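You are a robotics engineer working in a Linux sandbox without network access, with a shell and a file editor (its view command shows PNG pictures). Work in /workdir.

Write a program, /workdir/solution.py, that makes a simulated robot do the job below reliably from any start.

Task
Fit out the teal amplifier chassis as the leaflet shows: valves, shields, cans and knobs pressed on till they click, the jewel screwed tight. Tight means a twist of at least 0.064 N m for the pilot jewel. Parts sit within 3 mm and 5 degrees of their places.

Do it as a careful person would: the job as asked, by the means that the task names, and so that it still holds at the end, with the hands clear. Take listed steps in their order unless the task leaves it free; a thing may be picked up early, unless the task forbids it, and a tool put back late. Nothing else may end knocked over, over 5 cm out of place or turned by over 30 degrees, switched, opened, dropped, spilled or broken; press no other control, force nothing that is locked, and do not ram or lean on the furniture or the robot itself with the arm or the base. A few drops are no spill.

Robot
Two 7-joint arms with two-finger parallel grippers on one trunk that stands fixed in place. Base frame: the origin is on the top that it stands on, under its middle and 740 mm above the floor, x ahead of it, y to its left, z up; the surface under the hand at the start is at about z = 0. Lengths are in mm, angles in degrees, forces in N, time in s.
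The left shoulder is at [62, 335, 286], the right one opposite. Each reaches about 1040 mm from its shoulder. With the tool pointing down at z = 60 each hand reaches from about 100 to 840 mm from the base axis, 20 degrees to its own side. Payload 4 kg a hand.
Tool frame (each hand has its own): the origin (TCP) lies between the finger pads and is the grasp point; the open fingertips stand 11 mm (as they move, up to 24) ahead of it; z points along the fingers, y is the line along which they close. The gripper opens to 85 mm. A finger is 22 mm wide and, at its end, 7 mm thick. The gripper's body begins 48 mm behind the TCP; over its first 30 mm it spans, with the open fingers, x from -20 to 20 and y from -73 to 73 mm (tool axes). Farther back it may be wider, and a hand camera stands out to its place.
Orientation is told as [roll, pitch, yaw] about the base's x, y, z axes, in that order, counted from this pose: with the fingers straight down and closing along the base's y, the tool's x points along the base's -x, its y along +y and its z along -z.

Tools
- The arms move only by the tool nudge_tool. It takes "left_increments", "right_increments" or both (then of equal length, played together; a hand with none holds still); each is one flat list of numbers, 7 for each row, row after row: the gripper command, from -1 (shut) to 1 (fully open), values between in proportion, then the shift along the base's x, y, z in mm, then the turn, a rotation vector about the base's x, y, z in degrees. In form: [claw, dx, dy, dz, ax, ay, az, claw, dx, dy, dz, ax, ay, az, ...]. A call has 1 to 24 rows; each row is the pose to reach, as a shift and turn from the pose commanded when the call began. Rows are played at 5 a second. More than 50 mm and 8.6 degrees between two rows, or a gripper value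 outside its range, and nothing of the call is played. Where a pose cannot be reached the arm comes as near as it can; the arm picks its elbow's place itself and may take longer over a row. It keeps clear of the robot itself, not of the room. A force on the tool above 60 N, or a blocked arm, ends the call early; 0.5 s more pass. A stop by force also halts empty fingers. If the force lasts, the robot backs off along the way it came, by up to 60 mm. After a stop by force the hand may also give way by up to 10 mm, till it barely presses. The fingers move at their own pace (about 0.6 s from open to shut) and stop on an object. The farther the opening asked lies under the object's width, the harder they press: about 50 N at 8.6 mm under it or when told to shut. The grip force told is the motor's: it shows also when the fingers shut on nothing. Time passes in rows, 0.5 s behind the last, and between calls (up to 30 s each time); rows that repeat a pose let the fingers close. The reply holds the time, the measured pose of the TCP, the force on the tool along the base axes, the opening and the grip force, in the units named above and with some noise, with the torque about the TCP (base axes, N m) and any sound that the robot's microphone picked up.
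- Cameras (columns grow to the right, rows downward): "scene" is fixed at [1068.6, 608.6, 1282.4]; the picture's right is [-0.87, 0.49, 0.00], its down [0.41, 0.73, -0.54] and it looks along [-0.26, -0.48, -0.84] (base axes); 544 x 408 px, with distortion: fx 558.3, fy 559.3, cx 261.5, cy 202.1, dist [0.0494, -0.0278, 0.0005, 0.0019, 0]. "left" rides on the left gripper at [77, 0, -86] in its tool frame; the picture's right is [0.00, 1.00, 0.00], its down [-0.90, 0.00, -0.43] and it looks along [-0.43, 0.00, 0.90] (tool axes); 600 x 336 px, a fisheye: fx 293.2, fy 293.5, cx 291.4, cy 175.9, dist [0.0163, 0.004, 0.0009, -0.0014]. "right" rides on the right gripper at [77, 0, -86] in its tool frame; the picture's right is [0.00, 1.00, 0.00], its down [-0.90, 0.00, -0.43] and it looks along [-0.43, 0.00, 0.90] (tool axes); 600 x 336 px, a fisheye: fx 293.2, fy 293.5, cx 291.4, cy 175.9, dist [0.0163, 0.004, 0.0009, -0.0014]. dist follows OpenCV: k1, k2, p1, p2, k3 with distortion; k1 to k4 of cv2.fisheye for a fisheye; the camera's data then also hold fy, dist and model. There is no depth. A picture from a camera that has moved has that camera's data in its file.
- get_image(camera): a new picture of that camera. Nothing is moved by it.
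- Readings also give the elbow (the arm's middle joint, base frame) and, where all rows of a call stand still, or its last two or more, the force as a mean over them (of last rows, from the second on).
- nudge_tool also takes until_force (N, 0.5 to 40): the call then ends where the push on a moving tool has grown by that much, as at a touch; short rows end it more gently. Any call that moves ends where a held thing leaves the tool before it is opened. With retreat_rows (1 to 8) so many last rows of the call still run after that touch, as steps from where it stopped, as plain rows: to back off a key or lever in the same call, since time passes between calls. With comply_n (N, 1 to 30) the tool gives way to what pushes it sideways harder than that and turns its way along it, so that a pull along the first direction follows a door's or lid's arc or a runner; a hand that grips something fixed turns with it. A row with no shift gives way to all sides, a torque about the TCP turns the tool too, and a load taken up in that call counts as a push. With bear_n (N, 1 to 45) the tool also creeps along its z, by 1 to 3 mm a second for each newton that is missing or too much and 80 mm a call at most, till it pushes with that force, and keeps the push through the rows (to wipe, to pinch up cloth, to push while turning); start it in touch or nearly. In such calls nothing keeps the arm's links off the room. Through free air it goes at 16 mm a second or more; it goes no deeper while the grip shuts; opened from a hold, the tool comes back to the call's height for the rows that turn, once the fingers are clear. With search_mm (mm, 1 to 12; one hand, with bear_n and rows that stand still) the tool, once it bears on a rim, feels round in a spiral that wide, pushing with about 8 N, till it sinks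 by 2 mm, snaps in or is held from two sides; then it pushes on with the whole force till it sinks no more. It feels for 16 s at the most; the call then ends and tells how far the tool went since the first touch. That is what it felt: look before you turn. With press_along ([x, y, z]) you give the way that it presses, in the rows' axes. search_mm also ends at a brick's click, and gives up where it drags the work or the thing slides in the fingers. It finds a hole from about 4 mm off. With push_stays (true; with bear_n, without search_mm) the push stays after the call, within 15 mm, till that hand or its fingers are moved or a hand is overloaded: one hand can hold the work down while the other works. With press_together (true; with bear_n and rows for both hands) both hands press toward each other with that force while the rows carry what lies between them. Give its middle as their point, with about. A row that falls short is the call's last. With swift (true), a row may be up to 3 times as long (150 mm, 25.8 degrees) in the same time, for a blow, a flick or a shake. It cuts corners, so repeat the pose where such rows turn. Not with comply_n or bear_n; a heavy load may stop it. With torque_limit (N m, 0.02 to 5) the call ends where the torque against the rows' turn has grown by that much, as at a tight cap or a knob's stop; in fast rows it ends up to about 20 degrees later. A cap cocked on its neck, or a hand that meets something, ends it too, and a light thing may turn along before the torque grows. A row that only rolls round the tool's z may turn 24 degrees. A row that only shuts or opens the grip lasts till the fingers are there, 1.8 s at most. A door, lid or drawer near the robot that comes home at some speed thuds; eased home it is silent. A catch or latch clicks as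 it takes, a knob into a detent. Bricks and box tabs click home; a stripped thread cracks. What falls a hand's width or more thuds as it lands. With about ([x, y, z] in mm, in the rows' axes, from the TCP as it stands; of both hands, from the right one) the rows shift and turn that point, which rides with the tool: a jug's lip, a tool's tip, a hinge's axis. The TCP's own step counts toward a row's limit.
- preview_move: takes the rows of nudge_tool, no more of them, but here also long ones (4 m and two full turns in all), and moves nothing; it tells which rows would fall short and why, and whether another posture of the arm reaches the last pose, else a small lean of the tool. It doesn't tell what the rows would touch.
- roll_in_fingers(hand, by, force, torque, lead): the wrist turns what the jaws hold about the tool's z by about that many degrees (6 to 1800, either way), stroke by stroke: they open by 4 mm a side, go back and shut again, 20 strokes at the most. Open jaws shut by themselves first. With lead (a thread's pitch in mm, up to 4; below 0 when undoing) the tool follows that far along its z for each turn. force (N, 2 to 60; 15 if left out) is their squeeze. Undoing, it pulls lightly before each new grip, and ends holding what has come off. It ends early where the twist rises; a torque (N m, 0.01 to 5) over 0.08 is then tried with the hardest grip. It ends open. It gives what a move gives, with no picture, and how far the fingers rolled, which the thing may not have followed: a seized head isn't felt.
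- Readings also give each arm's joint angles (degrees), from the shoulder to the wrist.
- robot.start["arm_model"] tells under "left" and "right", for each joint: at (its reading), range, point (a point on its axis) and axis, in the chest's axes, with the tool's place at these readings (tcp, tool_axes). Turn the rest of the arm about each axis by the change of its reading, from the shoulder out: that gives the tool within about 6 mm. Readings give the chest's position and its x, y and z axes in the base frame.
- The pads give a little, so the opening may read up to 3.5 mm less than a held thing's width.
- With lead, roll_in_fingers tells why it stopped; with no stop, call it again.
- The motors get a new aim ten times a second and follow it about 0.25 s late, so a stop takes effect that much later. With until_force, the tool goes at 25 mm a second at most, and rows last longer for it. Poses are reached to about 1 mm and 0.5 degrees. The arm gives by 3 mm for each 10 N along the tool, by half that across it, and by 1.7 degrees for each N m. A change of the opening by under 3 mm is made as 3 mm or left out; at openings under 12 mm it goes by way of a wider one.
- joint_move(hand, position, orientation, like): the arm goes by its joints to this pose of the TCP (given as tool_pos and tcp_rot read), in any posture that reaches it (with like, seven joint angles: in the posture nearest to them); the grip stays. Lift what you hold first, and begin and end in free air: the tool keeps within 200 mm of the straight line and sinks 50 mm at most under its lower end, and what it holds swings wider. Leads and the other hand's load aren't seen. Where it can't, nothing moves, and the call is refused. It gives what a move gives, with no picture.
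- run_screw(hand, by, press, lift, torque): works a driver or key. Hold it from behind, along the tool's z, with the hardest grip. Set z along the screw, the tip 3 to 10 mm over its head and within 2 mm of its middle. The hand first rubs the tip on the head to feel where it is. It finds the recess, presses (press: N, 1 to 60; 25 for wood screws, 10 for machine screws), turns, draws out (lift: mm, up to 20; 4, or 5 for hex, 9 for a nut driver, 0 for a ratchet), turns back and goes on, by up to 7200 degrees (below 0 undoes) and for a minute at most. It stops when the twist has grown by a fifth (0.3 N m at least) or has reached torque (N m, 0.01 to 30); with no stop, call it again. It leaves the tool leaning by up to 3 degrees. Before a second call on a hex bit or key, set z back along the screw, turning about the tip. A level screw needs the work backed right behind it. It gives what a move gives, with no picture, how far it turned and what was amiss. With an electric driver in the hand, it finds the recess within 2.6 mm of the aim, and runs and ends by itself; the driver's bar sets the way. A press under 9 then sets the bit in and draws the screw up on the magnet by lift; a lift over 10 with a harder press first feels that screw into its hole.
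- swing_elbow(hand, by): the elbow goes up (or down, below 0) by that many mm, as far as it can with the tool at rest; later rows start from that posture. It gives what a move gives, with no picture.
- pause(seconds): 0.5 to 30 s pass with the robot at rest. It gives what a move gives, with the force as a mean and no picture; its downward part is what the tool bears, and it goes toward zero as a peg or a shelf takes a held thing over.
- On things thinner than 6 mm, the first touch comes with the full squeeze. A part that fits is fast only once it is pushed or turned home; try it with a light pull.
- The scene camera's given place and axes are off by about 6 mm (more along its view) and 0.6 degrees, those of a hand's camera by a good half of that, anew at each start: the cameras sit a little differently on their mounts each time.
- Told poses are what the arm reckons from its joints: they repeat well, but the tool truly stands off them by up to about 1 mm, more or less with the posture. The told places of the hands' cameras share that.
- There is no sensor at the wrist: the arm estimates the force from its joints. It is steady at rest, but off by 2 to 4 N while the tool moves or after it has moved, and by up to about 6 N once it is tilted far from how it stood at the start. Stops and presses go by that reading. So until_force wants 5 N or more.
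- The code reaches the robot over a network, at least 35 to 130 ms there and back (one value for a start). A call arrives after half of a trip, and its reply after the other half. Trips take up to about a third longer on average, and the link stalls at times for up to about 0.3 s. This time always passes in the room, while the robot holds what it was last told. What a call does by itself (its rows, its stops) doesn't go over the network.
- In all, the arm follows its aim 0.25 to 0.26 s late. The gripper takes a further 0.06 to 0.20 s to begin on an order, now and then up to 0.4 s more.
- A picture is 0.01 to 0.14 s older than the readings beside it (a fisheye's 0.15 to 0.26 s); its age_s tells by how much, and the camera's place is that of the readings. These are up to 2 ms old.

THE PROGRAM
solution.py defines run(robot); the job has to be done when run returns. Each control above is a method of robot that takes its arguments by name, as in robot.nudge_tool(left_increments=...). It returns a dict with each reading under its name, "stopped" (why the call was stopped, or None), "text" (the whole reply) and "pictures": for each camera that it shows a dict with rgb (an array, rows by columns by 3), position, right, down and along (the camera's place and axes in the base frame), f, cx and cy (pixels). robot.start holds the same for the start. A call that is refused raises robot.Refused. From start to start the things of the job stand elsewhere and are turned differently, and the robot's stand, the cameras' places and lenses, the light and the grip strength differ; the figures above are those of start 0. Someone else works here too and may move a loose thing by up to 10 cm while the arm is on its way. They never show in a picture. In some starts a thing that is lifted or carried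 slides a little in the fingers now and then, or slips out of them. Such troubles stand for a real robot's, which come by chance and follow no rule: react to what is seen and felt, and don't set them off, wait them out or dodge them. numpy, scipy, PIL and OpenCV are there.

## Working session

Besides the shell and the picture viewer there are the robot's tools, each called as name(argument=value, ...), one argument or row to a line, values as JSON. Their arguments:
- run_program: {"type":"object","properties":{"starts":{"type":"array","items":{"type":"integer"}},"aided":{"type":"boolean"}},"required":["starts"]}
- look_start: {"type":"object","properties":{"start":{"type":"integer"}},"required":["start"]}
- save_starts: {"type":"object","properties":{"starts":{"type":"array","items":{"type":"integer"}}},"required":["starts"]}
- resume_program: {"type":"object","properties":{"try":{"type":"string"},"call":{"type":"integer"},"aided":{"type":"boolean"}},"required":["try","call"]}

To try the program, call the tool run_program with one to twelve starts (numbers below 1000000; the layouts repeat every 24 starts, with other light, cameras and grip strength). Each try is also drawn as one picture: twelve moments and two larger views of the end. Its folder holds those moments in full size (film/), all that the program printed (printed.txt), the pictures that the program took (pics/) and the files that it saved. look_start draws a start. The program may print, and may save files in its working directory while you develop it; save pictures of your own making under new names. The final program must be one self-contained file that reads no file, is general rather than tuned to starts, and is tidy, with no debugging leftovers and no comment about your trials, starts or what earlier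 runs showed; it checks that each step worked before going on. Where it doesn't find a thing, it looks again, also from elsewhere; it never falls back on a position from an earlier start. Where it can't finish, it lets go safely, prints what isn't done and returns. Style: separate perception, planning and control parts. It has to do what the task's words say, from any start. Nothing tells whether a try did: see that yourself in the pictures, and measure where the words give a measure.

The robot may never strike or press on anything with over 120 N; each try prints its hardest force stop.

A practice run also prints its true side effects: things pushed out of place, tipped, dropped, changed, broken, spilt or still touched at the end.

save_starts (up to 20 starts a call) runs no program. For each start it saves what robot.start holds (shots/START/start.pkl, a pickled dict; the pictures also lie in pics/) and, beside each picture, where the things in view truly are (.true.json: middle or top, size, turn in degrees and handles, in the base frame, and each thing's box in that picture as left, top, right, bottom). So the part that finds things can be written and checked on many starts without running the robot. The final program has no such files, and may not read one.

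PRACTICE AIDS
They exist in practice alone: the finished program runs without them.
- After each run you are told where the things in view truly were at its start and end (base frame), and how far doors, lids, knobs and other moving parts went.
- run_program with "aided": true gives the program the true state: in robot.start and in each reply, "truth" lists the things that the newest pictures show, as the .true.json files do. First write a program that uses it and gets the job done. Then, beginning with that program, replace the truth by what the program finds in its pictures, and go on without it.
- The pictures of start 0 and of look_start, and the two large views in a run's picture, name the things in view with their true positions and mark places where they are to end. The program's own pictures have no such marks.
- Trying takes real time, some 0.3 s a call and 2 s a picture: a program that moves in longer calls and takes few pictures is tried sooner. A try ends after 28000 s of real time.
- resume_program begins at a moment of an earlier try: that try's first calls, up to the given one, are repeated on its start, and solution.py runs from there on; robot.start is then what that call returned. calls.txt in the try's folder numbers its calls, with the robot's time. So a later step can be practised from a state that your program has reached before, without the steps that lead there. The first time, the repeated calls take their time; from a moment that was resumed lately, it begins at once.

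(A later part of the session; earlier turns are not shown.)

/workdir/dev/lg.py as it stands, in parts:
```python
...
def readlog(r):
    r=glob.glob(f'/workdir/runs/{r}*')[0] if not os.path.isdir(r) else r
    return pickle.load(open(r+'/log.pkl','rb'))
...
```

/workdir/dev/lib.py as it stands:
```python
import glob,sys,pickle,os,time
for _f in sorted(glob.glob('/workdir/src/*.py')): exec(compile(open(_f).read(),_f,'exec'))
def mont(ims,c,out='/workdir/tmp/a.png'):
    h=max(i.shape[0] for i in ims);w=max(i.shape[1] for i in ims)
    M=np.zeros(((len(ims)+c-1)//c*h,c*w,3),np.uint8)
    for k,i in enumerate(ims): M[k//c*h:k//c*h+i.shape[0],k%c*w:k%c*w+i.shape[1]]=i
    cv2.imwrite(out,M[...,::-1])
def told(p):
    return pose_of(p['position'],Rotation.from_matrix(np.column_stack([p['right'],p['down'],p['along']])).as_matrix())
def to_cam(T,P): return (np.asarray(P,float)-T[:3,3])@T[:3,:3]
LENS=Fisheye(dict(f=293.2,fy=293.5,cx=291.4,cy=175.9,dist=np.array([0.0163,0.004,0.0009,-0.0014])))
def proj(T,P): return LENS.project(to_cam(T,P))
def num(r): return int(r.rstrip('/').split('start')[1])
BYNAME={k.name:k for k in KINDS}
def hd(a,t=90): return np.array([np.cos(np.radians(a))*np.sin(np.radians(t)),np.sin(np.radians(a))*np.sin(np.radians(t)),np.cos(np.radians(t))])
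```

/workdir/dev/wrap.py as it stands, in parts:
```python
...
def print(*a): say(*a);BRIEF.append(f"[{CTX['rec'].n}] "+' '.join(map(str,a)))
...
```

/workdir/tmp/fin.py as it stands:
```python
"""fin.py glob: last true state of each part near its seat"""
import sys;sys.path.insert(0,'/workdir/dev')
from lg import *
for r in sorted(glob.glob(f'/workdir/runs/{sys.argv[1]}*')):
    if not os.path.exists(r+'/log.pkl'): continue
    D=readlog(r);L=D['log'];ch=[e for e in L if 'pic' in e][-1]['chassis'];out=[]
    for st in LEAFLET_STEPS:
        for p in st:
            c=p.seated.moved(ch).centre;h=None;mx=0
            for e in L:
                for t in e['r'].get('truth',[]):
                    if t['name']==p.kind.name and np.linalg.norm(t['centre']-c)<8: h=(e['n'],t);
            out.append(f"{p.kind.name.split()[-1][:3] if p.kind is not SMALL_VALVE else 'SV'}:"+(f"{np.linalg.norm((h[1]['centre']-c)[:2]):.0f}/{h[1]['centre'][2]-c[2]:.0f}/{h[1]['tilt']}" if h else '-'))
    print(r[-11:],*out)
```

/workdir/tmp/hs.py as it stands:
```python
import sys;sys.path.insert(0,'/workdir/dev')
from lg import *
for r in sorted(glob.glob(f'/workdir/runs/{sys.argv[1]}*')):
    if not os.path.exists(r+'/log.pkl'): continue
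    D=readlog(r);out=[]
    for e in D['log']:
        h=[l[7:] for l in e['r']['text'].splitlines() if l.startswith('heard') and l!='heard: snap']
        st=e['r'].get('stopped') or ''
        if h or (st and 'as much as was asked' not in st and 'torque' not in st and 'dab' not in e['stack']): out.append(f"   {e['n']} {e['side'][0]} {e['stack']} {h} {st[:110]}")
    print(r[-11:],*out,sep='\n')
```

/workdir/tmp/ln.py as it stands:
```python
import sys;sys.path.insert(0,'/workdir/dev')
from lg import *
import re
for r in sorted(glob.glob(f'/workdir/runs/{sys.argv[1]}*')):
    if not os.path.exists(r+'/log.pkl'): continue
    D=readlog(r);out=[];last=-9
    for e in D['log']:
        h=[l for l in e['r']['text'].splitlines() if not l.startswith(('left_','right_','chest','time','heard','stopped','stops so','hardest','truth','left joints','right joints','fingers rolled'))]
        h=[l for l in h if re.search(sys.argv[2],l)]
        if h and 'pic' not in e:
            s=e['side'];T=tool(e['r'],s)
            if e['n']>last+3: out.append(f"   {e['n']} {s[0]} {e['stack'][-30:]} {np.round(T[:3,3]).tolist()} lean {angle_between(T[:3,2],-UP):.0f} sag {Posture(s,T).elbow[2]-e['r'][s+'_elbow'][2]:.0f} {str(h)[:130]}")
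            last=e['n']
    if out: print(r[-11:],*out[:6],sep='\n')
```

run_program(
  starts=[122,124,115,116,102,103,104,105,106,107,108,109],
  aided=true,
)

```text
start 122: the program ran to its end; ended at 2700 s after 1249 calls; force stops 0; side effects: none; picture: runs/046_start122/film.png
truly, at the start (base frame, mm): valve amplifier chassis middle [687.0, 79.0, 62.0], turned 178.0 degrees; small valve middle [542.0, 396.0, 22.0], turned 145.0 degrees; small valve middle [675.0, 452.0, 10.0], turned -96.0 degrees; small valve middle [604.0, 259.0, 22.0], turned 40.0 degrees; valve shield middle [796.0, 428.0, 25.0], turned 83.0 degrees; valve shield middle [546.0, 496.0, 13.0], turned 145.0 degrees; valve shield middle [500.0, -288.0, 13.0], turned -147.0 degrees; power valve middle [755.0, -368.0, 18.0], turned -91.0 degrees; power valve middle [553.0, 262.0, 30.0], turned -29.0 degrees; rectifier valve middle [474.0, -108.0, 16.0], turned -37.0 degrees; capacitor can middle [807.0, -255.0, 28.0], turned 139.0 degrees; capacitor can middle [643.0, -235.0, 28.0], turned 109.0 degrees; control knob middle [543.0, -345.0, 12.0], turned -172.0 degrees; control knob middle [798.0, -133.0, 22.0], turned 47.0 degrees; control knob middle [670.0, 299.0, 22.0], turned 74.0 degrees; control knob middle [676.0, 350.0, 22.0], turned -77.0 degrees
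truly, at the end (base frame, mm): valve amplifier chassis middle [688.0, 79.0, 62.0], turned 178.0 degrees; small valve middle [626.0, 78.0, 86.0], turned 101.0 degrees; small valve middle [564.0, 80.0, 86.0], turned 30.0 degrees; small valve middle [688.0, 77.0, 86.0], turned 102.0 degrees; valve shield middle [626.0, 78.0, 88.0], turned 71.0 degrees; valve shield middle [688.0, 77.0, 88.0], turned 75.0 degrees; valve shield middle [564.0, 80.0, 88.0], turned -51.0 degrees; power valve middle [606.0, 15.0, 105.0], turned -124.0 degrees; power valve middle [674.0, 13.0, 105.0], turned 65.0 degrees; rectifier valve middle [742.0, 11.0, 98.0], turned -92.0 degrees; capacitor can middle [760.0, 81.0, 88.0], turned -178.0 degrees; capacitor can middle [828.0, 79.0, 88.0], turned 131.0 degrees; control knob middle [554.0, 144.0, 70.0], turned -128.0 degrees; control knob middle [616.0, 143.0, 70.0], turned 31.0 degrees; control knob middle [678.0, 141.0, 70.0], turned -10.0 degrees; control knob middle [740.0, 139.0, 70.0], turned 137.0 degrees
[165] power valve: the part slipped out
[276] power valve: the part is not where it was
[625] small valve: the part did not click
[633] small valve: the part did not click
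[1249] All parts are fitted.
[1249] cpu 188 calls 1249 pics 248 MB 347

start 124: the program ran to its end; ended at 1889 s after 948 calls; force stops 0; side effects: none; picture: runs/046_start124/film.png
truly, at the start (base frame, mm): valve amplifier chassis middle [596.0, 1.0, 62.0], turned -65.0 degrees; small valve middle [719.0, 359.0, 22.0], turned 56.0 degrees; small valve middle [734.0, 257.0, 22.0], turned 180.0 degrees; small valve middle [489.0, 413.0, 14.0], turned 102.0 degrees; valve shield middle [537.0, 321.0, 25.0], turned 115.0 degrees; valve shield middle [641.0, 292.0, 25.0], turned 177.0 degrees; valve shield middle [672.0, -400.0, 13.0], turned 51.0 degrees; power valve middle [462.0, -393.0, 18.0], turned 1.0 degrees; power valve middle [525.0, 270.0, 60.0], turned -90.0 degrees; rectifier valve middle [684.0, -305.0, 28.0], turned -140.0 degrees; capacitor can middle [560.0, -281.0, 28.0], turned -57.0 degrees; capacitor can middle [737.0, -403.0, 16.0], turned 127.0 degrees; control knob middle [814.0, -309.0, 15.0], turned 85.0 degrees; control knob middle [766.0, -256.0, 22.0], turned -47.0 degrees; control knob middle [651.0, 405.0, 10.0], turned -167.0 degrees; control knob middle [581.0, 440.0, 12.0], turned 175.0 degrees
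truly, at the end (base frame, mm): valve amplifier chassis middle [597.0, 1.0, 62.0], turned -65.0 degrees; small valve middle [652.0, -111.0, 86.0], turned -137.0 degrees; small valve middle [625.0, -54.0, 86.0], turned -136.0 degrees; small valve middle [599.0, 2.0, 86.0], turned -103.0 degrees; valve shield middle [625.0, -54.0, 88.0], turned -112.0 degrees; valve shield middle [651.0, -111.0, 88.0], turned 178.0 degrees; valve shield middle [599.0, 2.0, 88.0], turned -101.0 degrees; power valve middle [662.0, 18.0, 105.0], turned 143.0 degrees; power valve middle [691.0, -44.0, 105.0], turned -48.0 degrees; rectifier valve middle [633.0, 80.0, 98.0], turned -110.0 degrees; capacitor can middle [535.0, 126.0, 88.0], turned 161.0 degrees; capacitor can middle [563.0, 65.0, 88.0], turned 135.0 degrees; control knob middle [546.0, -36.0, 70.0], turned 146.0 degrees; control knob middle [598.0, -148.0, 70.0], turned -17.0 degrees; control knob middle [572.0, -92.0, 70.0], turned 157.0 degrees; control knob middle [520.0, 20.0, 70.0], turned 172.0 degrees
[948] All parts are fitted.
[948] cpu 139 calls 948 pics 180 MB 277

start 115: the program ran to its end; ended at 1878 s after 865 calls; force stops 0; side effects: none; picture: runs/046_start115/film.png
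truly, at the start (base frame, mm): valve amplifier chassis middle [644.0, 25.0, 62.0], turned 175.0 degrees; small valve middle [550.0, 261.0, 22.0], turned 13.0 degrees; small valve middle [753.0, 180.0, 22.0], turned -3.0 degrees; small valve middle [724.0, 221.0, 22.0], turned -22.0 degrees; valve shield middle [560.0, 364.0, 19.0], turned 21.0 degrees; valve shield middle [662.0, 330.0, 25.0], turned 143.0 degrees; valve shield middle [554.0, -453.0, 13.0], turned -48.0 degrees; power valve middle [832.0, -276.0, 21.0], turned -90.0 degrees; power valve middle [610.0, 385.0, 18.0], turned 85.0 degrees; rectifier valve middle [452.0, -242.0, 16.0], turned -150.0 degrees; capacitor can middle [458.0, -301.0, 21.0], turned -132.0 degrees; capacitor can middle [647.0, -276.0, 28.0], turned 180.0 degrees; control knob middle [816.0, -241.0, 10.0], turned 125.0 degrees; control knob middle [727.0, -419.0, 22.0], turned -67.0 degrees; control knob middle [564.0, 208.0, 22.0], turned 134.0 degrees; control knob middle [700.0, 275.0, 22.0], turned 81.0 degrees
truly, at the end (base frame, mm): valve amplifier chassis middle [645.0, 25.0, 62.0], turned 175.0 degrees; small valve middle [583.0, 29.0, 86.0], turned 87.0 degrees; small valve middle [521.0, 34.0, 86.0], turned 102.0 degrees; valve shield middle [583.0, 28.0, 88.0], turned -95.0 degrees; valve shield middle [645.0, 23.0, 88.0], turned 56.0 degrees; valve shield middle [521.0, 34.0, 88.0], turned -14.0 degrees; power valve middle [627.0, -40.0, 105.0], turned -16.0 degrees; power valve middle [559.0, -34.0, 105.0], turned 142.0 degrees; rectifier valve middle [695.0, -45.0, 98.0], turned -161.0 degrees; capacitor can middle [717.0, 23.0, 88.0], turned -116.0 degrees; capacitor can middle [785.0, 17.0, 88.0], turned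 103.0 degrees; control knob middle [515.0, 99.0, 70.0], turned 63.0 degrees; control knob middle [576.0, 93.0, 70.0], turned 60.0 degrees; control knob middle [700.0, 83.0, 70.0], turned -121.0 degrees; control knob middle [638.0, 88.0, 70.0], turned -25.0 degrees; pilot jewel middle [790.0, 79.0, 71.0], turned -22.0 degrees
[865] All parts are fitted.
[865] cpu 104 calls 865 pics 165 MB 258

start 116: the program ran to its end; ended at 1827 s after 849 calls; force stops 0; side effects: none; picture: runs/046_start116/film.png
truly, at the start (base frame, mm): valve amplifier chassis middle [535.0, -63.0, 62.0], turned -96.0 degrees; small valve middle [444.0, 365.0, 12.0], turned 151.0 degrees; small valve middle [603.0, 368.0, 10.0], turned 38.0 degrees; small valve middle [515.0, 321.0, 22.0], turned 31.0 degrees; valve shield middle [688.0, 226.0, 25.0], turned 110.0 degrees; valve shield middle [435.0, 282.0, 25.0], turned 168.0 degrees; valve shield middle [624.0, -323.0, 25.0], turned -91.0 degrees; power valve middle [475.0, -375.0, 60.0], turned -90.0 degrees; power valve middle [475.0, 220.0, 60.0], turned -90.0 degrees; rectifier valve middle [342.0, -282.0, 16.0], turned -32.0 degrees; capacitor can middle [765.0, -442.0, 16.0], turned 78.0 degrees; capacitor can middle [492.0, -453.0, 16.0], turned 124.0 degrees; control knob middle [672.0, -464.0, 10.0], turned 83.0 degrees; control knob middle [767.0, -268.0, 10.0], turned -134.0 degrees; control knob middle [633.0, 364.0, 10.0], turned 45.0 degrees; control knob middle [697.0, 159.0, 22.0], turned -8.0 degrees
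truly, at the end (base frame, mm): valve amplifier chassis middle [536.0, -63.0, 62.0], turned -96.0 degrees; small valve middle [531.0, -125.0, 86.0], turned 37.0 degrees; small valve middle [537.0, -63.0, 86.0], turned -152.0 degrees; valve shield middle [531.0, -125.0, 88.0], turned 177.0 degrees; valve shield middle [538.0, -63.0, 88.0], turned 155.0 degrees; valve shield middle [524.0, -187.0, 88.0], turned 34.0 degrees; power valve middle [600.0, -82.0, 105.0], turned 154.0 degrees; power valve middle [593.0, -150.0, 105.0], turned -11.0 degrees; rectifier valve middle [607.0, -14.0, 98.0], turned -169.0 degrees; capacitor can middle [546.0, 77.0, 88.0], turned 83.0 degrees; capacitor can middle [539.0, 9.0, 88.0], turned 177.0 degrees; control knob middle [466.0, -130.0, 70.0], turned 96.0 degrees; control knob middle [460.0, -192.0, 70.0], turned 150.0 degrees; control knob middle [473.0, -68.0, 70.0], turned 148.0 degrees; control knob middle [479.0, -7.0, 70.0], turned -165.0 degrees; pilot jewel middle [485.0, 83.0, 71.0], turned 95.0 degrees
[635] pilot jewel: the part has slid in the fingers
[847] All parts are fitted.
[847] cpu 140 calls 847 pics 180 MB 268

start 102: the program ran to its end; ended at 1697 s after 815 calls; force stops 0; side effects: none; picture: runs/046_start102/film.png
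truly, at the start (base frame, mm): valve amplifier chassis middle [615.0, 10.0, 62.0], turned 90.0 degrees; small valve middle [587.0, 385.0, 22.0], turned 173.0 degrees; small valve middle [673.0, 405.0, 10.0], turned 92.0 degrees; small valve middle [580.0, 237.0, 22.0], turned 75.0 degrees; valve shield middle [547.0, 406.0, 13.0], turned 88.0 degrees; valve shield middle [582.0, 297.0, 25.0], turned 105.0 degrees; valve shield middle [792.0, -199.0, 25.0], turned -104.0 degrees; power valve middle [779.0, -399.0, 18.0], turned 112.0 degrees; power valve middle [525.0, 270.0, 60.0], turned -90.0 degrees; rectifier valve middle [437.0, -273.0, 16.0], turned -120.0 degrees; capacitor can middle [618.0, -407.0, 16.0], turned -94.0 degrees; capacitor can middle [670.0, -401.0, 20.0], turned -141.0 degrees; control knob middle [744.0, -216.0, 22.0], turned -78.0 degrees; control knob middle [750.0, -271.0, 22.0], turned 22.0 degrees; control knob middle [672.0, 292.0, 22.0], turned -50.0 degrees; control knob middle [740.0, 280.0, 22.0], turned -75.0 degrees
truly, at the end (base frame, mm): valve amplifier chassis middle [616.0, 10.0, 62.0], turned 90.0 degrees; small valve middle [614.0, 72.0, 86.0], turned 86.0 degrees; small valve middle [614.0, 10.0, 86.0], turned -62.0 degrees; valve shield middle [614.0, 72.0, 88.0], turned 93.0 degrees; valve shield middle [614.0, 10.0, 88.0], turned -57.0 degrees; valve shield middle [614.0, 134.0, 88.0], turned 94.0 degrees; power valve middle [550.0, 90.0, 105.0], turned -25.0 degrees; power valve middle [550.0, 22.0, 105.0], turned -47.0 degrees; rectifier valve middle [550.0, -46.0, 98.0], turned 41.0 degrees; capacitor can middle [620.0, -130.0, 88.0], turned 128.0 degrees; capacitor can middle [620.0, -62.0, 88.0], turned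 -161.0 degrees; control knob middle [678.0, 22.0, 70.0], turned -76.0 degrees; control knob middle [678.0, 146.0, 70.0], turned 67.0 degrees; control knob middle [678.0, 84.0, 70.0], turned -141.0 degrees; control knob middle [678.0, -40.0, 70.0], turned -112.0 degrees; pilot jewel middle [682.0, -130.0, 71.0], turned 144.0 degrees
[815] All parts are fitted.
[815] cpu 146 calls 815 pics 168 MB 261

start 103: the program ran to its end; ended at 2105 s after 1029 calls; force stops 0; side effects: none; picture: runs/046_start103/film.png
truly, at the start (base frame, mm): valve amplifier chassis middle [615.0, 60.0, 62.0], turned 90.0 degrees; small valve middle [487.0, 459.0, 15.0], turned -43.0 degrees; small valve middle [704.0, 337.0, 22.0], turned -7.0 degrees; small valve middle [660.0, 368.0, 22.0], turned 125.0 degrees; valve shield middle [574.0, 467.0, 19.0], turned 133.0 degrees; valve shield middle [712.0, 471.0, 15.0], turned -118.0 degrees; valve shield middle [807.0, -348.0, 13.0], turned -64.0 degrees; power valve middle [602.0, -345.0, 25.0], turned -59.0 degrees; power valve middle [525.0, 320.0, 60.0], turned -90.0 degrees; rectifier valve middle [825.0, -183.0, 21.0], turned -42.0 degrees; capacitor can middle [443.0, -130.0, 16.0], turned -177.0 degrees; capacitor can middle [727.0, -335.0, 24.0], turned -99.0 degrees; control knob middle [553.0, -359.0, 10.0], turned -90.0 degrees; control knob middle [682.0, -156.0, 22.0], turned 161.0 degrees; control knob middle [734.0, 299.0, 22.0], turned -89.0 degrees; control knob middle [750.0, 395.0, 22.0], turned -90.0 degrees
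truly, at the end (base frame, mm): valve amplifier chassis middle [616.0, 60.0, 62.0], turned 90.0 degrees; small valve middle [614.0, 122.0, 86.0], turned 102.0 degrees; small valve middle [614.0, 60.0, 86.0], turned 28.0 degrees; valve shield middle [614.0, 184.0, 88.0], turned 13.0 degrees; valve shield middle [614.0, 122.0, 88.0], turned 53.0 degrees; valve shield middle [614.0, 60.0, 88.0], turned 179.0 degrees; power valve middle [550.0, 140.0, 105.0], turned -159.0 degrees; power valve middle [550.0, 72.0, 105.0], turned -157.0 degrees; rectifier valve middle [550.0, 4.0, 98.0], turned 72.0 degrees; capacitor can middle [620.0, -80.0, 88.0], turned 73.0 degrees; capacitor can middle [620.0, -12.0, 88.0], turned 3.0 degrees; control knob middle [678.0, 196.0, 70.0], turned -148.0 degrees; control knob middle [678.0, 72.0, 70.0], turned 98.0 degrees; control knob middle [678.0, 10.0, 70.0], turned -74.0 degrees; control knob middle [678.0, 134.0, 70.0], turned -105.0 degrees; pilot jewel middle [682.0, -80.0, 71.0], turned 114.0 degrees
[679] capacitor can: the part slipped out
[1029] All parts are fitted.
[1029] cpu 153 calls 1029 pics 210 MB 364

start 104: the program ran to its end; ended at 2443 s after 1080 calls; force stops 0; side effects: none; picture: runs/046_start104/film.png
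truly, at the start (base frame, mm): valve amplifier chassis middle [615.0, 10.0, 62.0], turned 90.0 degrees; small valve middle [723.0, 413.0, 10.0], turned -45.0 degrees; small valve middle [628.0, 228.0, 22.0], turned 89.0 degrees; small valve middle [601.0, 431.0, 10.0], turned 66.0 degrees; valve shield middle [676.0, 312.0, 25.0], turned 91.0 degrees; valve shield middle [567.0, 343.0, 25.0], turned 165.0 degrees; valve shield middle [674.0, -211.0, 25.0], turned -104.0 degrees; power valve middle [666.0, -263.0, 30.0], turned -136.0 degrees; power valve middle [525.0, 270.0, 60.0], turned -90.0 degrees; rectifier valve middle [516.0, -460.0, 16.0], turned 113.0 degrees; capacitor can middle [648.0, -447.0, 19.0], turned -170.0 degrees; capacitor can middle [551.0, -208.0, 28.0], turned 19.0 degrees; control knob middle [819.0, -183.0, 10.0], turned -97.0 degrees; control knob middle [547.0, -382.0, 16.0], turned -173.0 degrees; control knob middle [724.0, 362.0, 22.0], turned 130.0 degrees; control knob middle [621.0, 290.0, 22.0], turned -60.0 degrees
truly, at the end (base frame, mm): valve amplifier chassis middle [616.0, 10.0, 62.0], turned 90.0 degrees; small valve middle [614.0, 72.0, 86.0], turned 101.0 degrees; small valve middle [614.0, 10.0, 86.0], turned 128.0 degrees; valve shield middle [614.0, 72.0, 88.0], turned 57.0 degrees; valve shield middle [614.0, 10.0, 88.0], turned 71.0 degrees; valve shield middle [614.0, 134.0, 88.0], turned 120.0 degrees; power valve middle [550.0, 90.0, 105.0], turned 146.0 degrees; power valve middle [550.0, 22.0, 105.0], turned 117.0 degrees; rectifier valve middle [550.0, -46.0, 98.0], turned -158.0 degrees; capacitor can middle [620.0, -62.0, 88.0], turned -91.0 degrees; capacitor can middle [620.0, -130.0, 88.0],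 turned -19.0 degrees; control knob middle [678.0, 84.0, 70.0], turned -82.0 degrees; control knob middle [678.0, 146.0, 70.0], turned 14.0 degrees; control knob middle [678.0, -40.0, 70.0], turned 128.0 degrees; control knob middle [678.0, 22.0, 70.0], turned -135.0 degrees; pilot jewel middle [682.0, -130.0, 71.0], turned -119.0 degrees
[402] valve shield: the part slipped out
[531] valve shield: the fingers missed the part
[549] valve shield: the part slipped out
[641] valve shield: no part is at hand
[1080] All parts are fitted.
[1080] cpu 293 calls 1080 pics 248 MB 293

start 105: the program ran to its end; ended at 1969 s after 908 calls; force stops 0; side effects: none; picture: runs/046_start105/film.png
truly, at the start (base frame, mm): valve amplifier chassis middle [696.0, 21.0, 62.0], turned 1.0 degrees; small valve middle [656.0, 284.0, 22.0], turned 42.0 degrees; small valve middle [623.0, 461.0, 10.0], turned 69.0 degrees; small valve middle [760.0, 355.0, 22.0], turned 99.0 degrees; valve shield middle [674.0, 335.0, 25.0], turned -131.0 degrees; valve shield middle [677.0, 467.0, 18.0], turned 155.0 degrees; valve shield middle [658.0, -242.0, 25.0], turned -95.0 degrees; power valve middle [682.0, -145.0, 30.0], turned -172.0 degrees; power valve middle [547.0, 455.0, 26.0], turned 43.0 degrees; rectifier valve middle [649.0, -348.0, 21.0], turned -31.0 degrees; capacitor can middle [749.0, -358.0, 16.0], turned -72.0 degrees; capacitor can middle [624.0, -176.0, 28.0], turned -41.0 degrees; control knob middle [504.0, -206.0, 12.0], turned -94.0 degrees; control knob middle [843.0, -155.0, 22.0], turned 134.0 degrees; control knob middle [758.0, 413.0, 22.0], turned -148.0 degrees; control knob middle [612.0, 305.0, 22.0], turned 170.0 degrees
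truly, at the end (base frame, mm): valve amplifier chassis middle [697.0, 21.0, 62.0], turned 1.0 degrees; small valve middle [697.0, 23.0, 86.0], turned -94.0 degrees; small valve middle [759.0, 24.0, 86.0], turned -138.0 degrees; valve shield middle [821.0, 26.0, 88.0], turned 177.0 degrees; valve shield middle [759.0, 24.0, 88.0], turned 48.0 degrees; valve shield middle [697.0, 23.0, 88.0], turned -169.0 degrees; power valve middle [775.0, 89.0, 105.0], turned 176.0 degrees; power valve middle [707.0, 87.0, 105.0], turned -70.0 degrees; rectifier valve middle [639.0, 85.0, 98.0], turned 114.0 degrees; capacitor can middle [557.0, 13.0, 88.0], turned -70.0 degrees; capacitor can middle [625.0, 15.0, 88.0], turned -140.0 degrees; control knob middle [648.0, -43.0, 70.0], turned 83.0 degrees; control knob middle [834.0, -38.0, 70.0], turned 149.0 degrees; control knob middle [772.0, -39.0, 70.0], turned 173.0 degrees; control knob middle [710.0, -41.0, 70.0], turned 142.0 degrees; pilot jewel middle [558.0, -49.0, 71.0], turned -25.0 degrees
[908] All parts are fitted.
[908] cpu 162 calls 908 pics 184 MB 274

start 106: the program ran to its end; ended at 1772 s after 848 calls; force stops 0; side effects: none; picture: runs/046_start106/film.png
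truly, at the start (base frame, mm): valve amplifier chassis middle [594.0, 17.0, 62.0], turned -1.0 degrees; small valve middle [654.0, 348.0, 22.0], turned -73.0 degrees; small valve middle [626.0, 286.0, 22.0], turned 151.0 degrees; small valve middle [602.0, 359.0, 22.0], turned -135.0 degrees; valve shield middle [678.0, 278.0, 25.0], turned -1.0 degrees; valve shield middle [529.0, 282.0, 25.0], turned -106.0 degrees; valve shield middle [760.0, -331.0, 13.0], turned 65.0 degrees; power valve middle [395.0, -137.0, 18.0], turned -165.0 degrees; power valve middle [475.0, 320.0, 60.0], turned -90.0 degrees; rectifier valve middle [444.0, -366.0, 16.0], turned -31.0 degrees; capacitor can middle [581.0, -352.0, 16.0], turned 12.0 degrees; capacitor can middle [646.0, -336.0, 23.0], turned -103.0 degrees; control knob middle [766.0, -220.0, 10.0], turned 1.0 degrees; control knob middle [417.0, -288.0, 15.0], turned -26.0 degrees; control knob middle [537.0, 464.0, 10.0], turned -3.0 degrees; control knob middle [615.0, 455.0, 12.0], turned 31.0 degrees
truly, at the end (base frame, mm): valve amplifier chassis middle [595.0, 17.0, 62.0], turned -1.0 degrees; small valve middle [595.0, 19.0, 86.0], turned -78.0 degrees; small valve middle [657.0, 18.0, 86.0], turned -126.0 degrees; valve shield middle [657.0, 18.0, 88.0], turned 171.0 degrees; valve shield middle [595.0, 19.0, 88.0], turned -93.0 degrees; valve shield middle [719.0, 18.0, 88.0], turned -104.0 degrees; power valve middle [607.0, 83.0, 105.0], turned 116.0 degrees; power valve middle [675.0, 82.0, 105.0], turned 176.0 degrees; rectifier valve middle [540.0, 84.0, 98.0], turned 4.0 degrees; capacitor can middle [523.0, 14.0, 88.0], turned 71.0 degrees; capacitor can middle [455.0, 15.0, 88.0], turned -107.0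 degrees; control knob middle [730.0, -46.0, 70.0], turned 8.0 degrees; control knob middle [544.0, -44.0, 70.0], turned 178.0 degrees; control knob middle [668.0, -46.0, 70.0], turned 98.0 degrees; control knob middle [606.0, -45.0, 70.0], turned 127.0 degrees; pilot jewel middle [454.0, -47.0, 71.0], turned 24.0 degrees
[461] capacitor can: the part has slid in the fingers
[650] control knob: the part is not where it was
[663] control knob: the part is not where it was
[848] All parts are fitted.
[848] cpu 136 calls 848 pics 175 MB 259

start 107: the program ran to its end; ended at 1783 s after 857 calls; force stops 0; side effects: none; picture: runs/046_start107/film.png
truly, at the start (base frame, mm): valve amplifier chassis middle [615.0, 10.0, 62.0], turned 90.0 degrees; small valve middle [519.0, 419.0, 10.0], turned 21.0 degrees; small valve middle [714.0, 218.0, 22.0], turned -94.0 degrees; small valve middle [697.0, 380.0, 22.0], turned 46.0 degrees; valve shield middle [521.0, 372.0, 25.0], turned -77.0 degrees; valve shield middle [642.0, 341.0, 25.0], turned 173.0 degrees; valve shield middle [765.0, -261.0, 25.0], turned -158.0 degrees; power valve middle [525.0, -325.0, 60.0], turned -90.0 degrees; power valve middle [619.0, 419.0, 26.0], turned 21.0 degrees; rectifier valve middle [814.0, -361.0, 24.0], turned -101.0 degrees; capacitor can middle [757.0, -398.0, 16.0], turned 118.0 degrees; capacitor can middle [688.0, -399.0, 16.0], turned 59.0 degrees; control knob middle [467.0, -300.0, 10.0], turned -25.0 degrees; control knob middle [514.0, -421.0, 10.0], turned -56.0 degrees; control knob middle [746.0, 338.0, 22.0], turned -106.0 degrees; control knob middle [746.0, 386.0, 22.0], turned -136.0 degrees
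truly, at the end (base frame, mm): valve amplifier chassis middle [616.0, 10.0, 62.0], turned 90.0 degrees; small valve middle [614.0, 72.0, 86.0], turned 86.0 degrees; small valve middle [614.0, 10.0, 86.0], turned 87.0 degrees; valve shield middle [614.0, 72.0, 88.0], turned 57.0 degrees; valve shield middle [614.0, 10.0, 88.0], turned 92.0 degrees; valve shield middle [614.0, 134.0, 88.0], turned -180.0 degrees; power valve middle [550.0, 22.0, 105.0], turned 123.0 degrees; power valve middle [550.0, 90.0, 105.0], turned 14.0 degrees; rectifier valve middle [550.0, -46.0, 98.0], turned -94.0 degrees; capacitor can middle [620.0, -62.0, 88.0], turned -166.0 degrees; capacitor can middle [620.0, -130.0, 88.0], turned -64.0 degrees; control knob middle [678.0, 146.0, 70.0], turned -44.0 degrees; control knob middle [678.0, 84.0, 70.0], turned -131.0 degrees; control knob middle [678.0, 22.0, 70.0], turned 96.0 degrees; control knob middle [678.0, -40.0, 70.0], turned 162.0 degrees; pilot jewel middle [682.0, -130.0, 71.0], turned 162.0 degrees
[857] All parts are fitted.
[857] cpu 131 calls 857 pics 169 MB 266

start 108: the program ran to its end; ended at 1995 s after 940 calls; force stops 0; side effects: none; picture: runs/046_start108/film.png
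truly, at the start (base frame, mm): valve amplifier chassis middle [565.0, -40.0, 62.0], turned 90.0 degrees; small valve middle [438.0, 306.0, 22.0], turned 119.0 degrees; small valve middle [703.0, 160.0, 22.0], turned 12.0 degrees; small valve middle [528.0, 368.0, 10.0], turned 127.0 degrees; valve shield middle [637.0, 369.0, 13.0], turned 158.0 degrees; valve shield middle [600.0, 286.0, 25.0], turned 146.0 degrees; valve shield middle [760.0, -444.0, 13.0], turned -152.0 degrees; power valve middle [632.0, -337.0, 30.0], turned 54.0 degrees; power valve middle [475.0, 220.0, 60.0], turned -90.0 degrees; rectifier valve middle [402.0, -291.0, 16.0], turned 31.0 degrees; capacitor can middle [491.0, -434.0, 23.0], turned -56.0 degrees; capacitor can middle [555.0, -414.0, 28.0], turned 78.0 degrees; control knob middle [720.0, -257.0, 22.0], turned -173.0 degrees; control knob middle [609.0, -465.0, 12.0], turned 178.0 degrees; control knob middle [523.0, 301.0, 22.0], turned -174.0 degrees; control knob middle [630.0, 224.0, 22.0], turned -87.0 degrees
truly, at the end (base frame, mm): valve amplifier chassis middle [566.0, -40.0, 62.0], turned 90.0 degrees; small valve middle [564.0, 22.0, 86.0], turned -176.0 degrees; small valve middle [564.0, -40.0, 86.0], turned 71.0 degrees; small valve middle [564.0, 84.0, 86.0], turned 85.0 degrees; valve shield middle [564.0, 22.0, 88.0], turned 57.0 degrees; valve shield middle [564.0, -40.0, 88.0], turned -57.0 degrees; valve shield middle [564.0, 84.0, 88.0], turned 115.0 degrees; power valve middle [500.0, 40.0, 105.0], turned 56.0 degrees; power valve middle [500.0, -28.0, 105.0], turned -4.0 degrees; rectifier valve middle [500.0, -96.0, 98.0], turned 132.0 degrees; capacitor can middle [570.0, -112.0, 88.0], turned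 148.0 degrees; capacitor can middle [570.0, -180.0, 88.0], turned -40.0 degrees; control knob middle [628.0, -90.0, 70.0], turned -34.0 degrees; control knob middle [628.0, 96.0, 70.0], turned 107.0 degrees; control knob middle [628.0, 34.0, 70.0], turned 9.0 degrees; control knob middle [628.0, -28.0, 70.0], turned -176.0 degrees
[671] pilot jewel: no part is at hand
[940] All parts are fitted.
[940] cpu 160 calls 940 pics 206 MB 289

start 109: the program ran to its end; ended at 1901 s after 850 calls; force stops 0; side effects: none; picture: runs/046_start109/film.png
truly, at the start (base frame, mm): valve amplifier chassis middle [533.0, -16.0, 62.0], turned -99.0 degrees; small valve middle [594.0, 280.0, 22.0], turned -95.0 degrees; small valve middle [523.0, 392.0, 10.0], turned -102.0 degrees; small valve middle [594.0, 336.0, 22.0], turned 35.0 degrees; valve shield middle [625.0, 220.0, 43.0], turned -90.0 degrees; valve shield middle [630.0, 370.0, 13.0], turned -48.0 degrees; valve shield middle [528.0, -452.0, 13.0], turned 135.0 degrees; power valve middle [737.0, -317.0, 30.0], turned -109.0 degrees; power valve middle [408.0, 311.0, 24.0], turned 146.0 degrees; rectifier valve middle [727.0, -239.0, 28.0], turned 97.0 degrees; capacitor can middle [341.0, -292.0, 16.0], turned 13.0 degrees; capacitor can middle [364.0, -193.0, 16.0], turned -62.0 degrees; control knob middle [666.0, -419.0, 22.0], turned 115.0 degrees; control knob middle [646.0, -327.0, 22.0], turned -4.0 degrees; control knob middle [674.0, 249.0, 22.0], turned -87.0 degrees; control knob middle [700.0, 152.0, 22.0], turned 24.0 degrees
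truly, at the end (base frame, mm): valve amplifier chassis middle [534.0, -16.0, 62.0], turned -99.0 degrees; valve shield middle [536.0, -17.0, 88.0], turned -49.0 degrees; valve shield middle [516.0, -139.0, 88.0], turned 45.0 degrees; valve shield middle [526.0, -78.0, 88.0], turned 130.0 degrees; power valve middle [597.0, -39.0, 105.0], turned -49.0 degrees; power valve middle [586.0, -106.0, 105.0], turned -100.0 degrees; rectifier valve middle [608.0, 28.0, 98.0], turned -78.0 degrees; capacitor can middle [552.0, 122.0, 88.0], turned 92.0 degrees; capacitor can middle [541.0, 55.0, 88.0], turned -71.0 degrees; control knob middle [471.0, -18.0, 70.0], turned 27.0 degrees; control knob middle [481.0, 43.0, 70.0], turned 113.0 degrees; control knob middle [461.0, -80.0, 70.0], turned -179.0 degrees; control knob middle [451.0, -141.0, 70.0], turned 144.0 degrees; pilot jewel middle [491.0, 132.0, 71.0], turned -119.0 degrees; red patch lead middle [600.0, -496.0, 3.0]; green patch plug middle [393.0, 424.0, 7.0], turned 80.0 degrees
[850] All parts are fitted.
[850] cpu 194 calls 850 pics 170 MB 253
```

```bash
cd /workdir; python3 tmp/fin.py 046; python3 tmp/hs.py 046 | cut -c1-220; python3 tmp/ln.py 046 leant | cut -c1-200
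```

```text
46_start102 val:1/1/0 val:1/1/0 val:1/1/0 SV:1/1/0 SV:1/1/0 SV:1/1/0 shi:1/0/0 shi:1/0/0 shi:1/0/0 can:1/1/0 can:1/1/0 jew:- kno:1/0/0 kno:1/0/0 kno:0/0/0 kno:0/0/0
46_start103 val:1/1/0 val:1/1/0 val:1/1/0 SV:1/1/0 SV:1/1/0 SV:1/1/0 shi:1/0/0 shi:1/0/0 shi:1/0/0 can:1/1/0 can:1/1/0 jew:- kno:1/0/0 kno:1/0/0 kno:1/0/0 kno:1/0/0
46_start104 val:1/1/0 val:1/1/0 val:1/1/0 SV:1/1/0 SV:1/1/0 SV:1/1/0 shi:1/0/0 shi:1/0/0 shi:1/0/0 can:0/1/0 can:1/1/0 jew:- kno:1/0/0 kno:1/0/0 kno:1/0/0 kno:1/0/0
46_start105 val:2/1/0 val:2/1/0 val:2/1/0 SV:2/1/0 SV:2/1/0 SV:2/1/0 shi:2/0/0 shi:2/0/0 shi:2/0/0 can:2/1/0 can:1/1/0 jew:- kno:1/0/0 kno:1/0/0 kno:1/0/0 kno:2/0/0
46_start106 val:2/1/0 val:1/1/0 val:2/1/0 SV:2/1/0 SV:2/1/0 SV:2/1/0 shi:2/0/0 shi:2/0/0 shi:2/0/0 can:1/1/0 can:2/1/0 jew:- kno:1/0/0 kno:1/0/0 kno:2/0/0 kno:1/0/0
46_start107 val:1/1/0 val:1/1/0 val:1/1/0 SV:1/1/0 SV:1/1/0 SV:2/2/1 shi:1/0/0 shi:1/0/0 shi:1/0/0 can:1/1/0 can:1/1/0 jew:- kno:1/0/0 kno:1/0/0 kno:1/0/0 kno:1/0/0
46_start108 val:0/1/0 val:1/1/0 val:1/1/0 SV:1/1/0 SV:1/1/0 SV:1/1/1 shi:1/0/0 shi:1/0/0 shi:1/0/0 can:1/1/0 can:1/1/0 jew:- kno:1/0/0 kno:1/0/0 kno:1/0/0 kno:1/0/0
46_start109 val:1/1/0 val:1/1/0 val:1/1/0 SV:1/1/0 SV:1/1/0 SV:1/1/0 shi:1/0/0 shi:1/0/0 shi:1/0/0 can:0/1/0 can:0/1/0 jew:- kno:1/0/0 kno:1/0/0 kno:1/0/0 kno:1/0/0
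46_start115 val:0/1/0 val:1/1/0 val:1/1/0 SV:1/1/0 SV:0/1/0 SV:0/1/1 shi:1/0/0 shi:1/0/0 shi:0/0/0 can:0/1/0 can:0/1/0 jew:- kno:0/0/0 kno:0/0/0 kno:1/0/0 kno:0/0/0
46_start116 val:1/1/0 val:2/1/0 val:2/1/0 SV:1/1/0 SV:2/1/0 SV:1/1/0 shi:2/0/0 shi:2/0/0 shi:2/0/0 can:1/1/0 can:1/1/0 jew:- kno:2/0/0 kno:2/0/0 kno:2/0/0 kno:2/0/0
46_start122 val:1/1/0 val:1/1/0 val:1/1/0 SV:0/1/1 SV:1/1/0 SV:1/1/0 shi:0/0/0 shi:1/0/0 shi:1/0/0 can:1/1/0 can:1/1/0 jew:- kno:1/0/0 kno:1/0/0 kno:0/0/0 kno:1/0/0
46_start124 val:0/1/0 val:1/1/0 val:1/1/0 SV:1/1/0 SV:0/1/0 SV:2/1/1 shi:1/0/0 shi:0/0/0 shi:1/0/0 can:1/1/0 can:0/1/0 jew:- kno:1/0/0 kno:1/0/0 kno:1/0/0 kno:0/0/0
46_start102
46_start103
   678 r pick [] stopped in row 4 (right hand): the held thing left the tool; the commanded pose is now the measured one
   679 r insert>find_mouth>line_up>travel [] stopped in row 1 (right hand): the held thing left the tool; the commanded pose is now the measured one
46_start104
   400 l pick [] stopped in row 4 (left hand): the held thing left the tool; the commanded pose is now the measured one
   547 r pick [] stopped in row 3 (right hand): the held thing left the tool; the commanded pose is now the measured one
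46_start105
46_start106
46_start107
46_start108
46_start109
46_start115
46_start116
46_start122
   164 l pick [] stopped in row 4 (left hand): the held thing left the tool; the commanded pose is now the measured one
   716 l fasten>press_top [] stopped in row 3 (left hand): the held thing left the tool; the commanded pose is now the measured one
46_start124
```

```bash
cd /workdir; awk -F'[][ ]' '$2>=560 && $2<=700' runs/046_start122/trace.txt 2>/dev/null | cut -c1-260 || ls runs/046_start122; ls runs/046_start122
```

```text
[565 t1184]   pushes 7 [124.9,3.1,62.1]@17/6 [125.0,3.0,62.1]@29/5 [118.9,4.0,63.7]@15/3 [124.7,2.8,62.4]@16/4 [122.0,2.2,63.8]@17/4 [125.1,2.9,62.1]@19/6 [123.6,0.6,63.7]@14/3
[567 t1186]   held err [0.2, 0.0, -1.0] tilt 0/0 
[567 t1186]   refit True [-0.5, 1.0] 178.5
[569 t1190]   held err [0.3, -0.4, -1.2] tilt 0/0 
[616 t1246]   pushes 7 [121.7,3.9,63.8]@14/3 [124.4,4.7,63.7]@14/2 [120.4,0.7,63.9]@18/4 [122.4,-1.1,63.7]@15/3 [125.5,2.4,61.9]@16/2 [125.5,2.4,61.9]@26/4 [125.7,2.5,62.1]@44/6
[617 t1247]   FASTEN small valve (124, 2) top 113
[621 t1259]   refit True [0.7, -0.5] 178.2
[624 t1266]   pushes 1 123.7@-0/2
[625 t1267] small valve: the part did not click
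[625 t1267]   RECOVER []
[627 t1270]   FASTEN small valve (124, 2) top 113
[629 t1273]   refit True [0.3, -0.3] 178.2
[632 t1280]   pushes 1 123.1@-1/1
[633 t1281] small valve: the part did not click
[633 t1281]   RECOVER []
[642 t1299] PICK left small valve [572.0, 122.0, 67.0] err [0.1, 1.4, -0.0] tilt 90/89 sure 2.3 lean 30 grip 60 merit 10.6 -> SEAT
[653 t1328]   held err [0.5, -0.5, 1.5] tilt 0/1 
[653 t1328]   refit True [-0.2, 0.3] 178.2
[655 t1332]   held err [0.5, -0.5, 0.7] tilt 0/1 
[664 t1342]   pushes 3 [124.2,2.2,62.4]@15/5 [124.6,2.5,59.2]@17/3S [124.5,2.5,59.2]@0/1S
[672 t1367] PICK left valve shield [548.0, 497.0, 13.0] err [1.8, 1.2, 0.5] tilt 90/90 sure 3.1 lean 30 grip 60 merit 8.1 -> SEAT
[682 t1394]   held err [0.2, 0.2, 2.3] tilt 0/0 
[682 t1394]   refit True [-0.1, -0.2] 178.2
[685 t1398]   held err [0.2, 0.2, 1.9] tilt 0/0 
calls.txt
film
film.png
log.pkl
pics
printed.txt
solution.py
trace.txt
```

```bash
cd /workdir; awk -F'[][ ]' '($2>=470 && $2<=566) || ($2>=686 && $2<=770)' runs/046_start122/trace.txt | cut -c1-260; cd dev; python3 lg.py 046_start122 706 720 | cut -c1-240
```

```text
[473 t1028]   survey 16 5
[482 t1055] PICK left small valve [677.0, 452.0, 10.0] err [1.7, 0.7, -0.0] tilt 90/90 sure 3.8 lean 0 grip 90 merit 0.8 -> ('LIE', [722.0, 405.0, 22.0])
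[492 t1080]   held err [0.9, -0.7, 0.2] tilt 90/90 
[503 t1099] PICK left small valve [724.0, 406.0, 22.0] err [2.1, 0.2, -0.0] tilt 90/90 sure 3.8 lean 30 grip 60 merit 6.0 -> SEAT
[512 t1118]   held err [0.3, -0.4, -0.9] tilt 0/0 
[512 t1118]   refit True [-0.1, 0.1] 178.3
[514 t1122]   held err [0.1, -0.9, -1.6] tilt 0/0 
[565 t1184]   pushes 7 [124.9,3.1,62.1]@17/6 [125.0,3.0,62.1]@29/5 [118.9,4.0,63.7]@15/3 [124.7,2.8,62.4]@16/4 [122.0,2.2,63.8]@17/4 [125.1,2.9,62.1]@19/6 [123.6,0.6,63.7]@14/3
[701 t1424]   pushes 3 [-0.4,2.1,66.7]@9/4 spiral[0.3,2.4,60.4] [-0.8,4.8,49.8]@28/4
[702 t1425]   FASTEN valve shield (0, 2) top 119
[704 t1430]   refit True [-0.0, -0.0] 178.3
[714 t1445]   pushes 1 143.9@34/7S
[724 t1470] PICK left valve shield [798.0, 428.0, 25.0] err [1.6, 0.4, 0.5] tilt 90/90 sure 0.6 lean 15 grip 105 merit 5.5 -> ('LIE', [767.0, 300.0, 26.0])
[734 t1496]   held err [-0.7, -0.9, 0.4] tilt 90/90 
[744 t1515] PICK left valve shield [770.0, 299.0, 25.0] err [1.3, 0.2, 0.5] tilt 90/90 sure 1.6 lean 30 grip 60 merit 10.0 -> SEAT
[754 t1536]   held err [-0.1, -0.2, -1.1] tilt 0/0 
[754 t1536]   refit True [-0.0, 0.2] 178.3
[756 t1538]   held err [0.2, 0.0, -1.0] tilt 0/0 
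[769 t1556]   pushes 2 [62.4,2.4,57.4]@10/3 [62.7,2.3,56.2]@25/6S
706 l come_over t1433 [696.4, 79.0, 166.3] [0, -8, 15] rows 2 miss [0.2, -0.3, 0.5] 0.5 model [677, 5, 73, 140] J [27, 54, 10, 47, -4, 73, 144] F [-1, 0, -1] w 16.4  
707 l press_top t1436 [696.4, 78.8, 145.8] [0, -8, 15] rows 16 miss [0.5, -0.1, 11.3] 0.1 model [668, 5, 68, 139] J [27, 55, 10, 49, -3, 70, 144] F [0, 0, 3] w 16.4 {'until_force': 8.0} stopped in row 14 (left hand): the force on the tool c
708 l press_top t1437 [696.4, 78.9, 145.6] [0, -8, 15] rows 3 miss [0.0, 0.1, 4.0] 0.1 model [670, 5, 70, 139] J [27, 55, 10, 49, -3, 70, 144] F [0, 1, 6] w 16.4  
709 l press_top t1438 [696.8, 78.7, 145.5] [0, -8, 15] rows 3 miss [0.4, -0.2, 4.1] 0.1 model [669, 5, 69, 139] J [27, 55, 10, 49, -3, 70, 144] F [-1, 2, 11] w 16.4  
710 l press_top t1440 [697.0, 78.4, 145.4] [0, -8, 15] rows 3 miss [0.2, -0.3, 4.1] 0.1 model [669, 5, 69, 139] J [27, 55, 10, 50, -3, 69, 144] F [-2, 2, 15] w 16.4  
711 l press_top t1441 [698.2, 78.8, 145.1] [0, -8, 15] rows 3 miss [1.2, 0.3, 3.9] 0.2 model [669, 5, 69, 139] J [27, 55, 10, 50, -3, 69, 144] F [-2, 2, 20] w 16.4  
712 l press_top t1442 [699.6, 79.2, 144.6] [0, -9, 15] rows 3 miss [1.4, 0.3, 3.7] 0.3 model [669, 6, 69, 139] J [27, 55, 10, 50, -3, 69, 144] F [-1, 3, 24] w 16.9  
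713 l press_top t1443 [699.9, 79.2, 144.6] [0, -9, 15] rows 3 miss [0.3, -0.3, 4.2] 0.1 model [668, 6, 68, 139] J [27, 55, 10, 50, -3, 68, 144] F [-2, 4, 29] w 16.9  
714 l press_top t1445 [698.6, 79.3, 143.9] [0, -9, 15] rows 3 miss [-1.1, -0.3, 3.5] 0.3 model [668, 6, 68, 139] J [27, 55, 9, 50, -3, 69, 144] F [-6, 4, 33] w 15.1  
715 l press_top t1446 [696.8, 78.9, 144.5] [0, -8, 15] rows 3 miss [-4.2, 0.0, -26.9] 1.1 model [674, 5, 71, 140] J [27, 55, 9, 50, -3, 69, 144] F [-1, 1, 2] w 13.3  
716 l press_top t1447 [696.3, 78.9, 174.5] [0, -8, 15] rows 4 miss [1.3, 0.4, -15.6] 0.4 model [683, 5, 76, 140] J [27, 54, 9, 47, -2, 73, 144] F [-1, 1, 0] w 16.4  stopped in row 3 (left hand): the held thing left the tool; the commanded p
717 l travel t1456 [776.6, 420.8, 123.2] [-10, -1, 147] rows 24 miss [-0.2, -0.4, 0.2] 0.1 model [705, 9, 77, 35] J [4, 66, 32, 33, -21, 79, 45] F [-1, 1, 1] w 16.4  
718 l PIC inspect>look
719 l travel t1459 [762.7, 481.1, 102.4] [23, 23, 162] rows 12 miss [0.4, 0.3, -0.7] 0.1 model [703, -33, 79, 55] J [-22, 70, 14, 33, -46, 83, 59] F [-3, 1, 2] w 16.4  
720 l PIC inspect>look
```

```bash
cd /workdir/dev; python3 - <<'EOF'
from lg import *
D=readlog('/workdir/runs/046_start122');L=D['log']
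for e in L:
    if 512<=e['n']<=530 or 600<=e['n']<=622 or 653<=e['n']<=664:
        T=[t for t in e['r'].get('truth',[]) if t['name']=='small valve' and np.hypot(t['centre'][0]-564,t['centre'][1]-80)<60 and np.hypot(t['centre'][0]-626,t['centre'][1]-78)>5]
        r=e['r'];s=e['side']
        print(e['n'],e['stack'].split('>')[-1],e['name'][:5],r.get(s+'_tool_pos'),r.get(s+'_tcp_rot'),r.get(s+'_force'),r.get(s+'_width'),[(t['centre'].tolist(),t['tilt']) for t in T] if e['name']=='get_image' else '')
EOF
```

```text
Traceback (most recent call last):
  File "<stdin>", line 7, in <module>
AttributeError: 'list' object has no attribute 'tolist'
```

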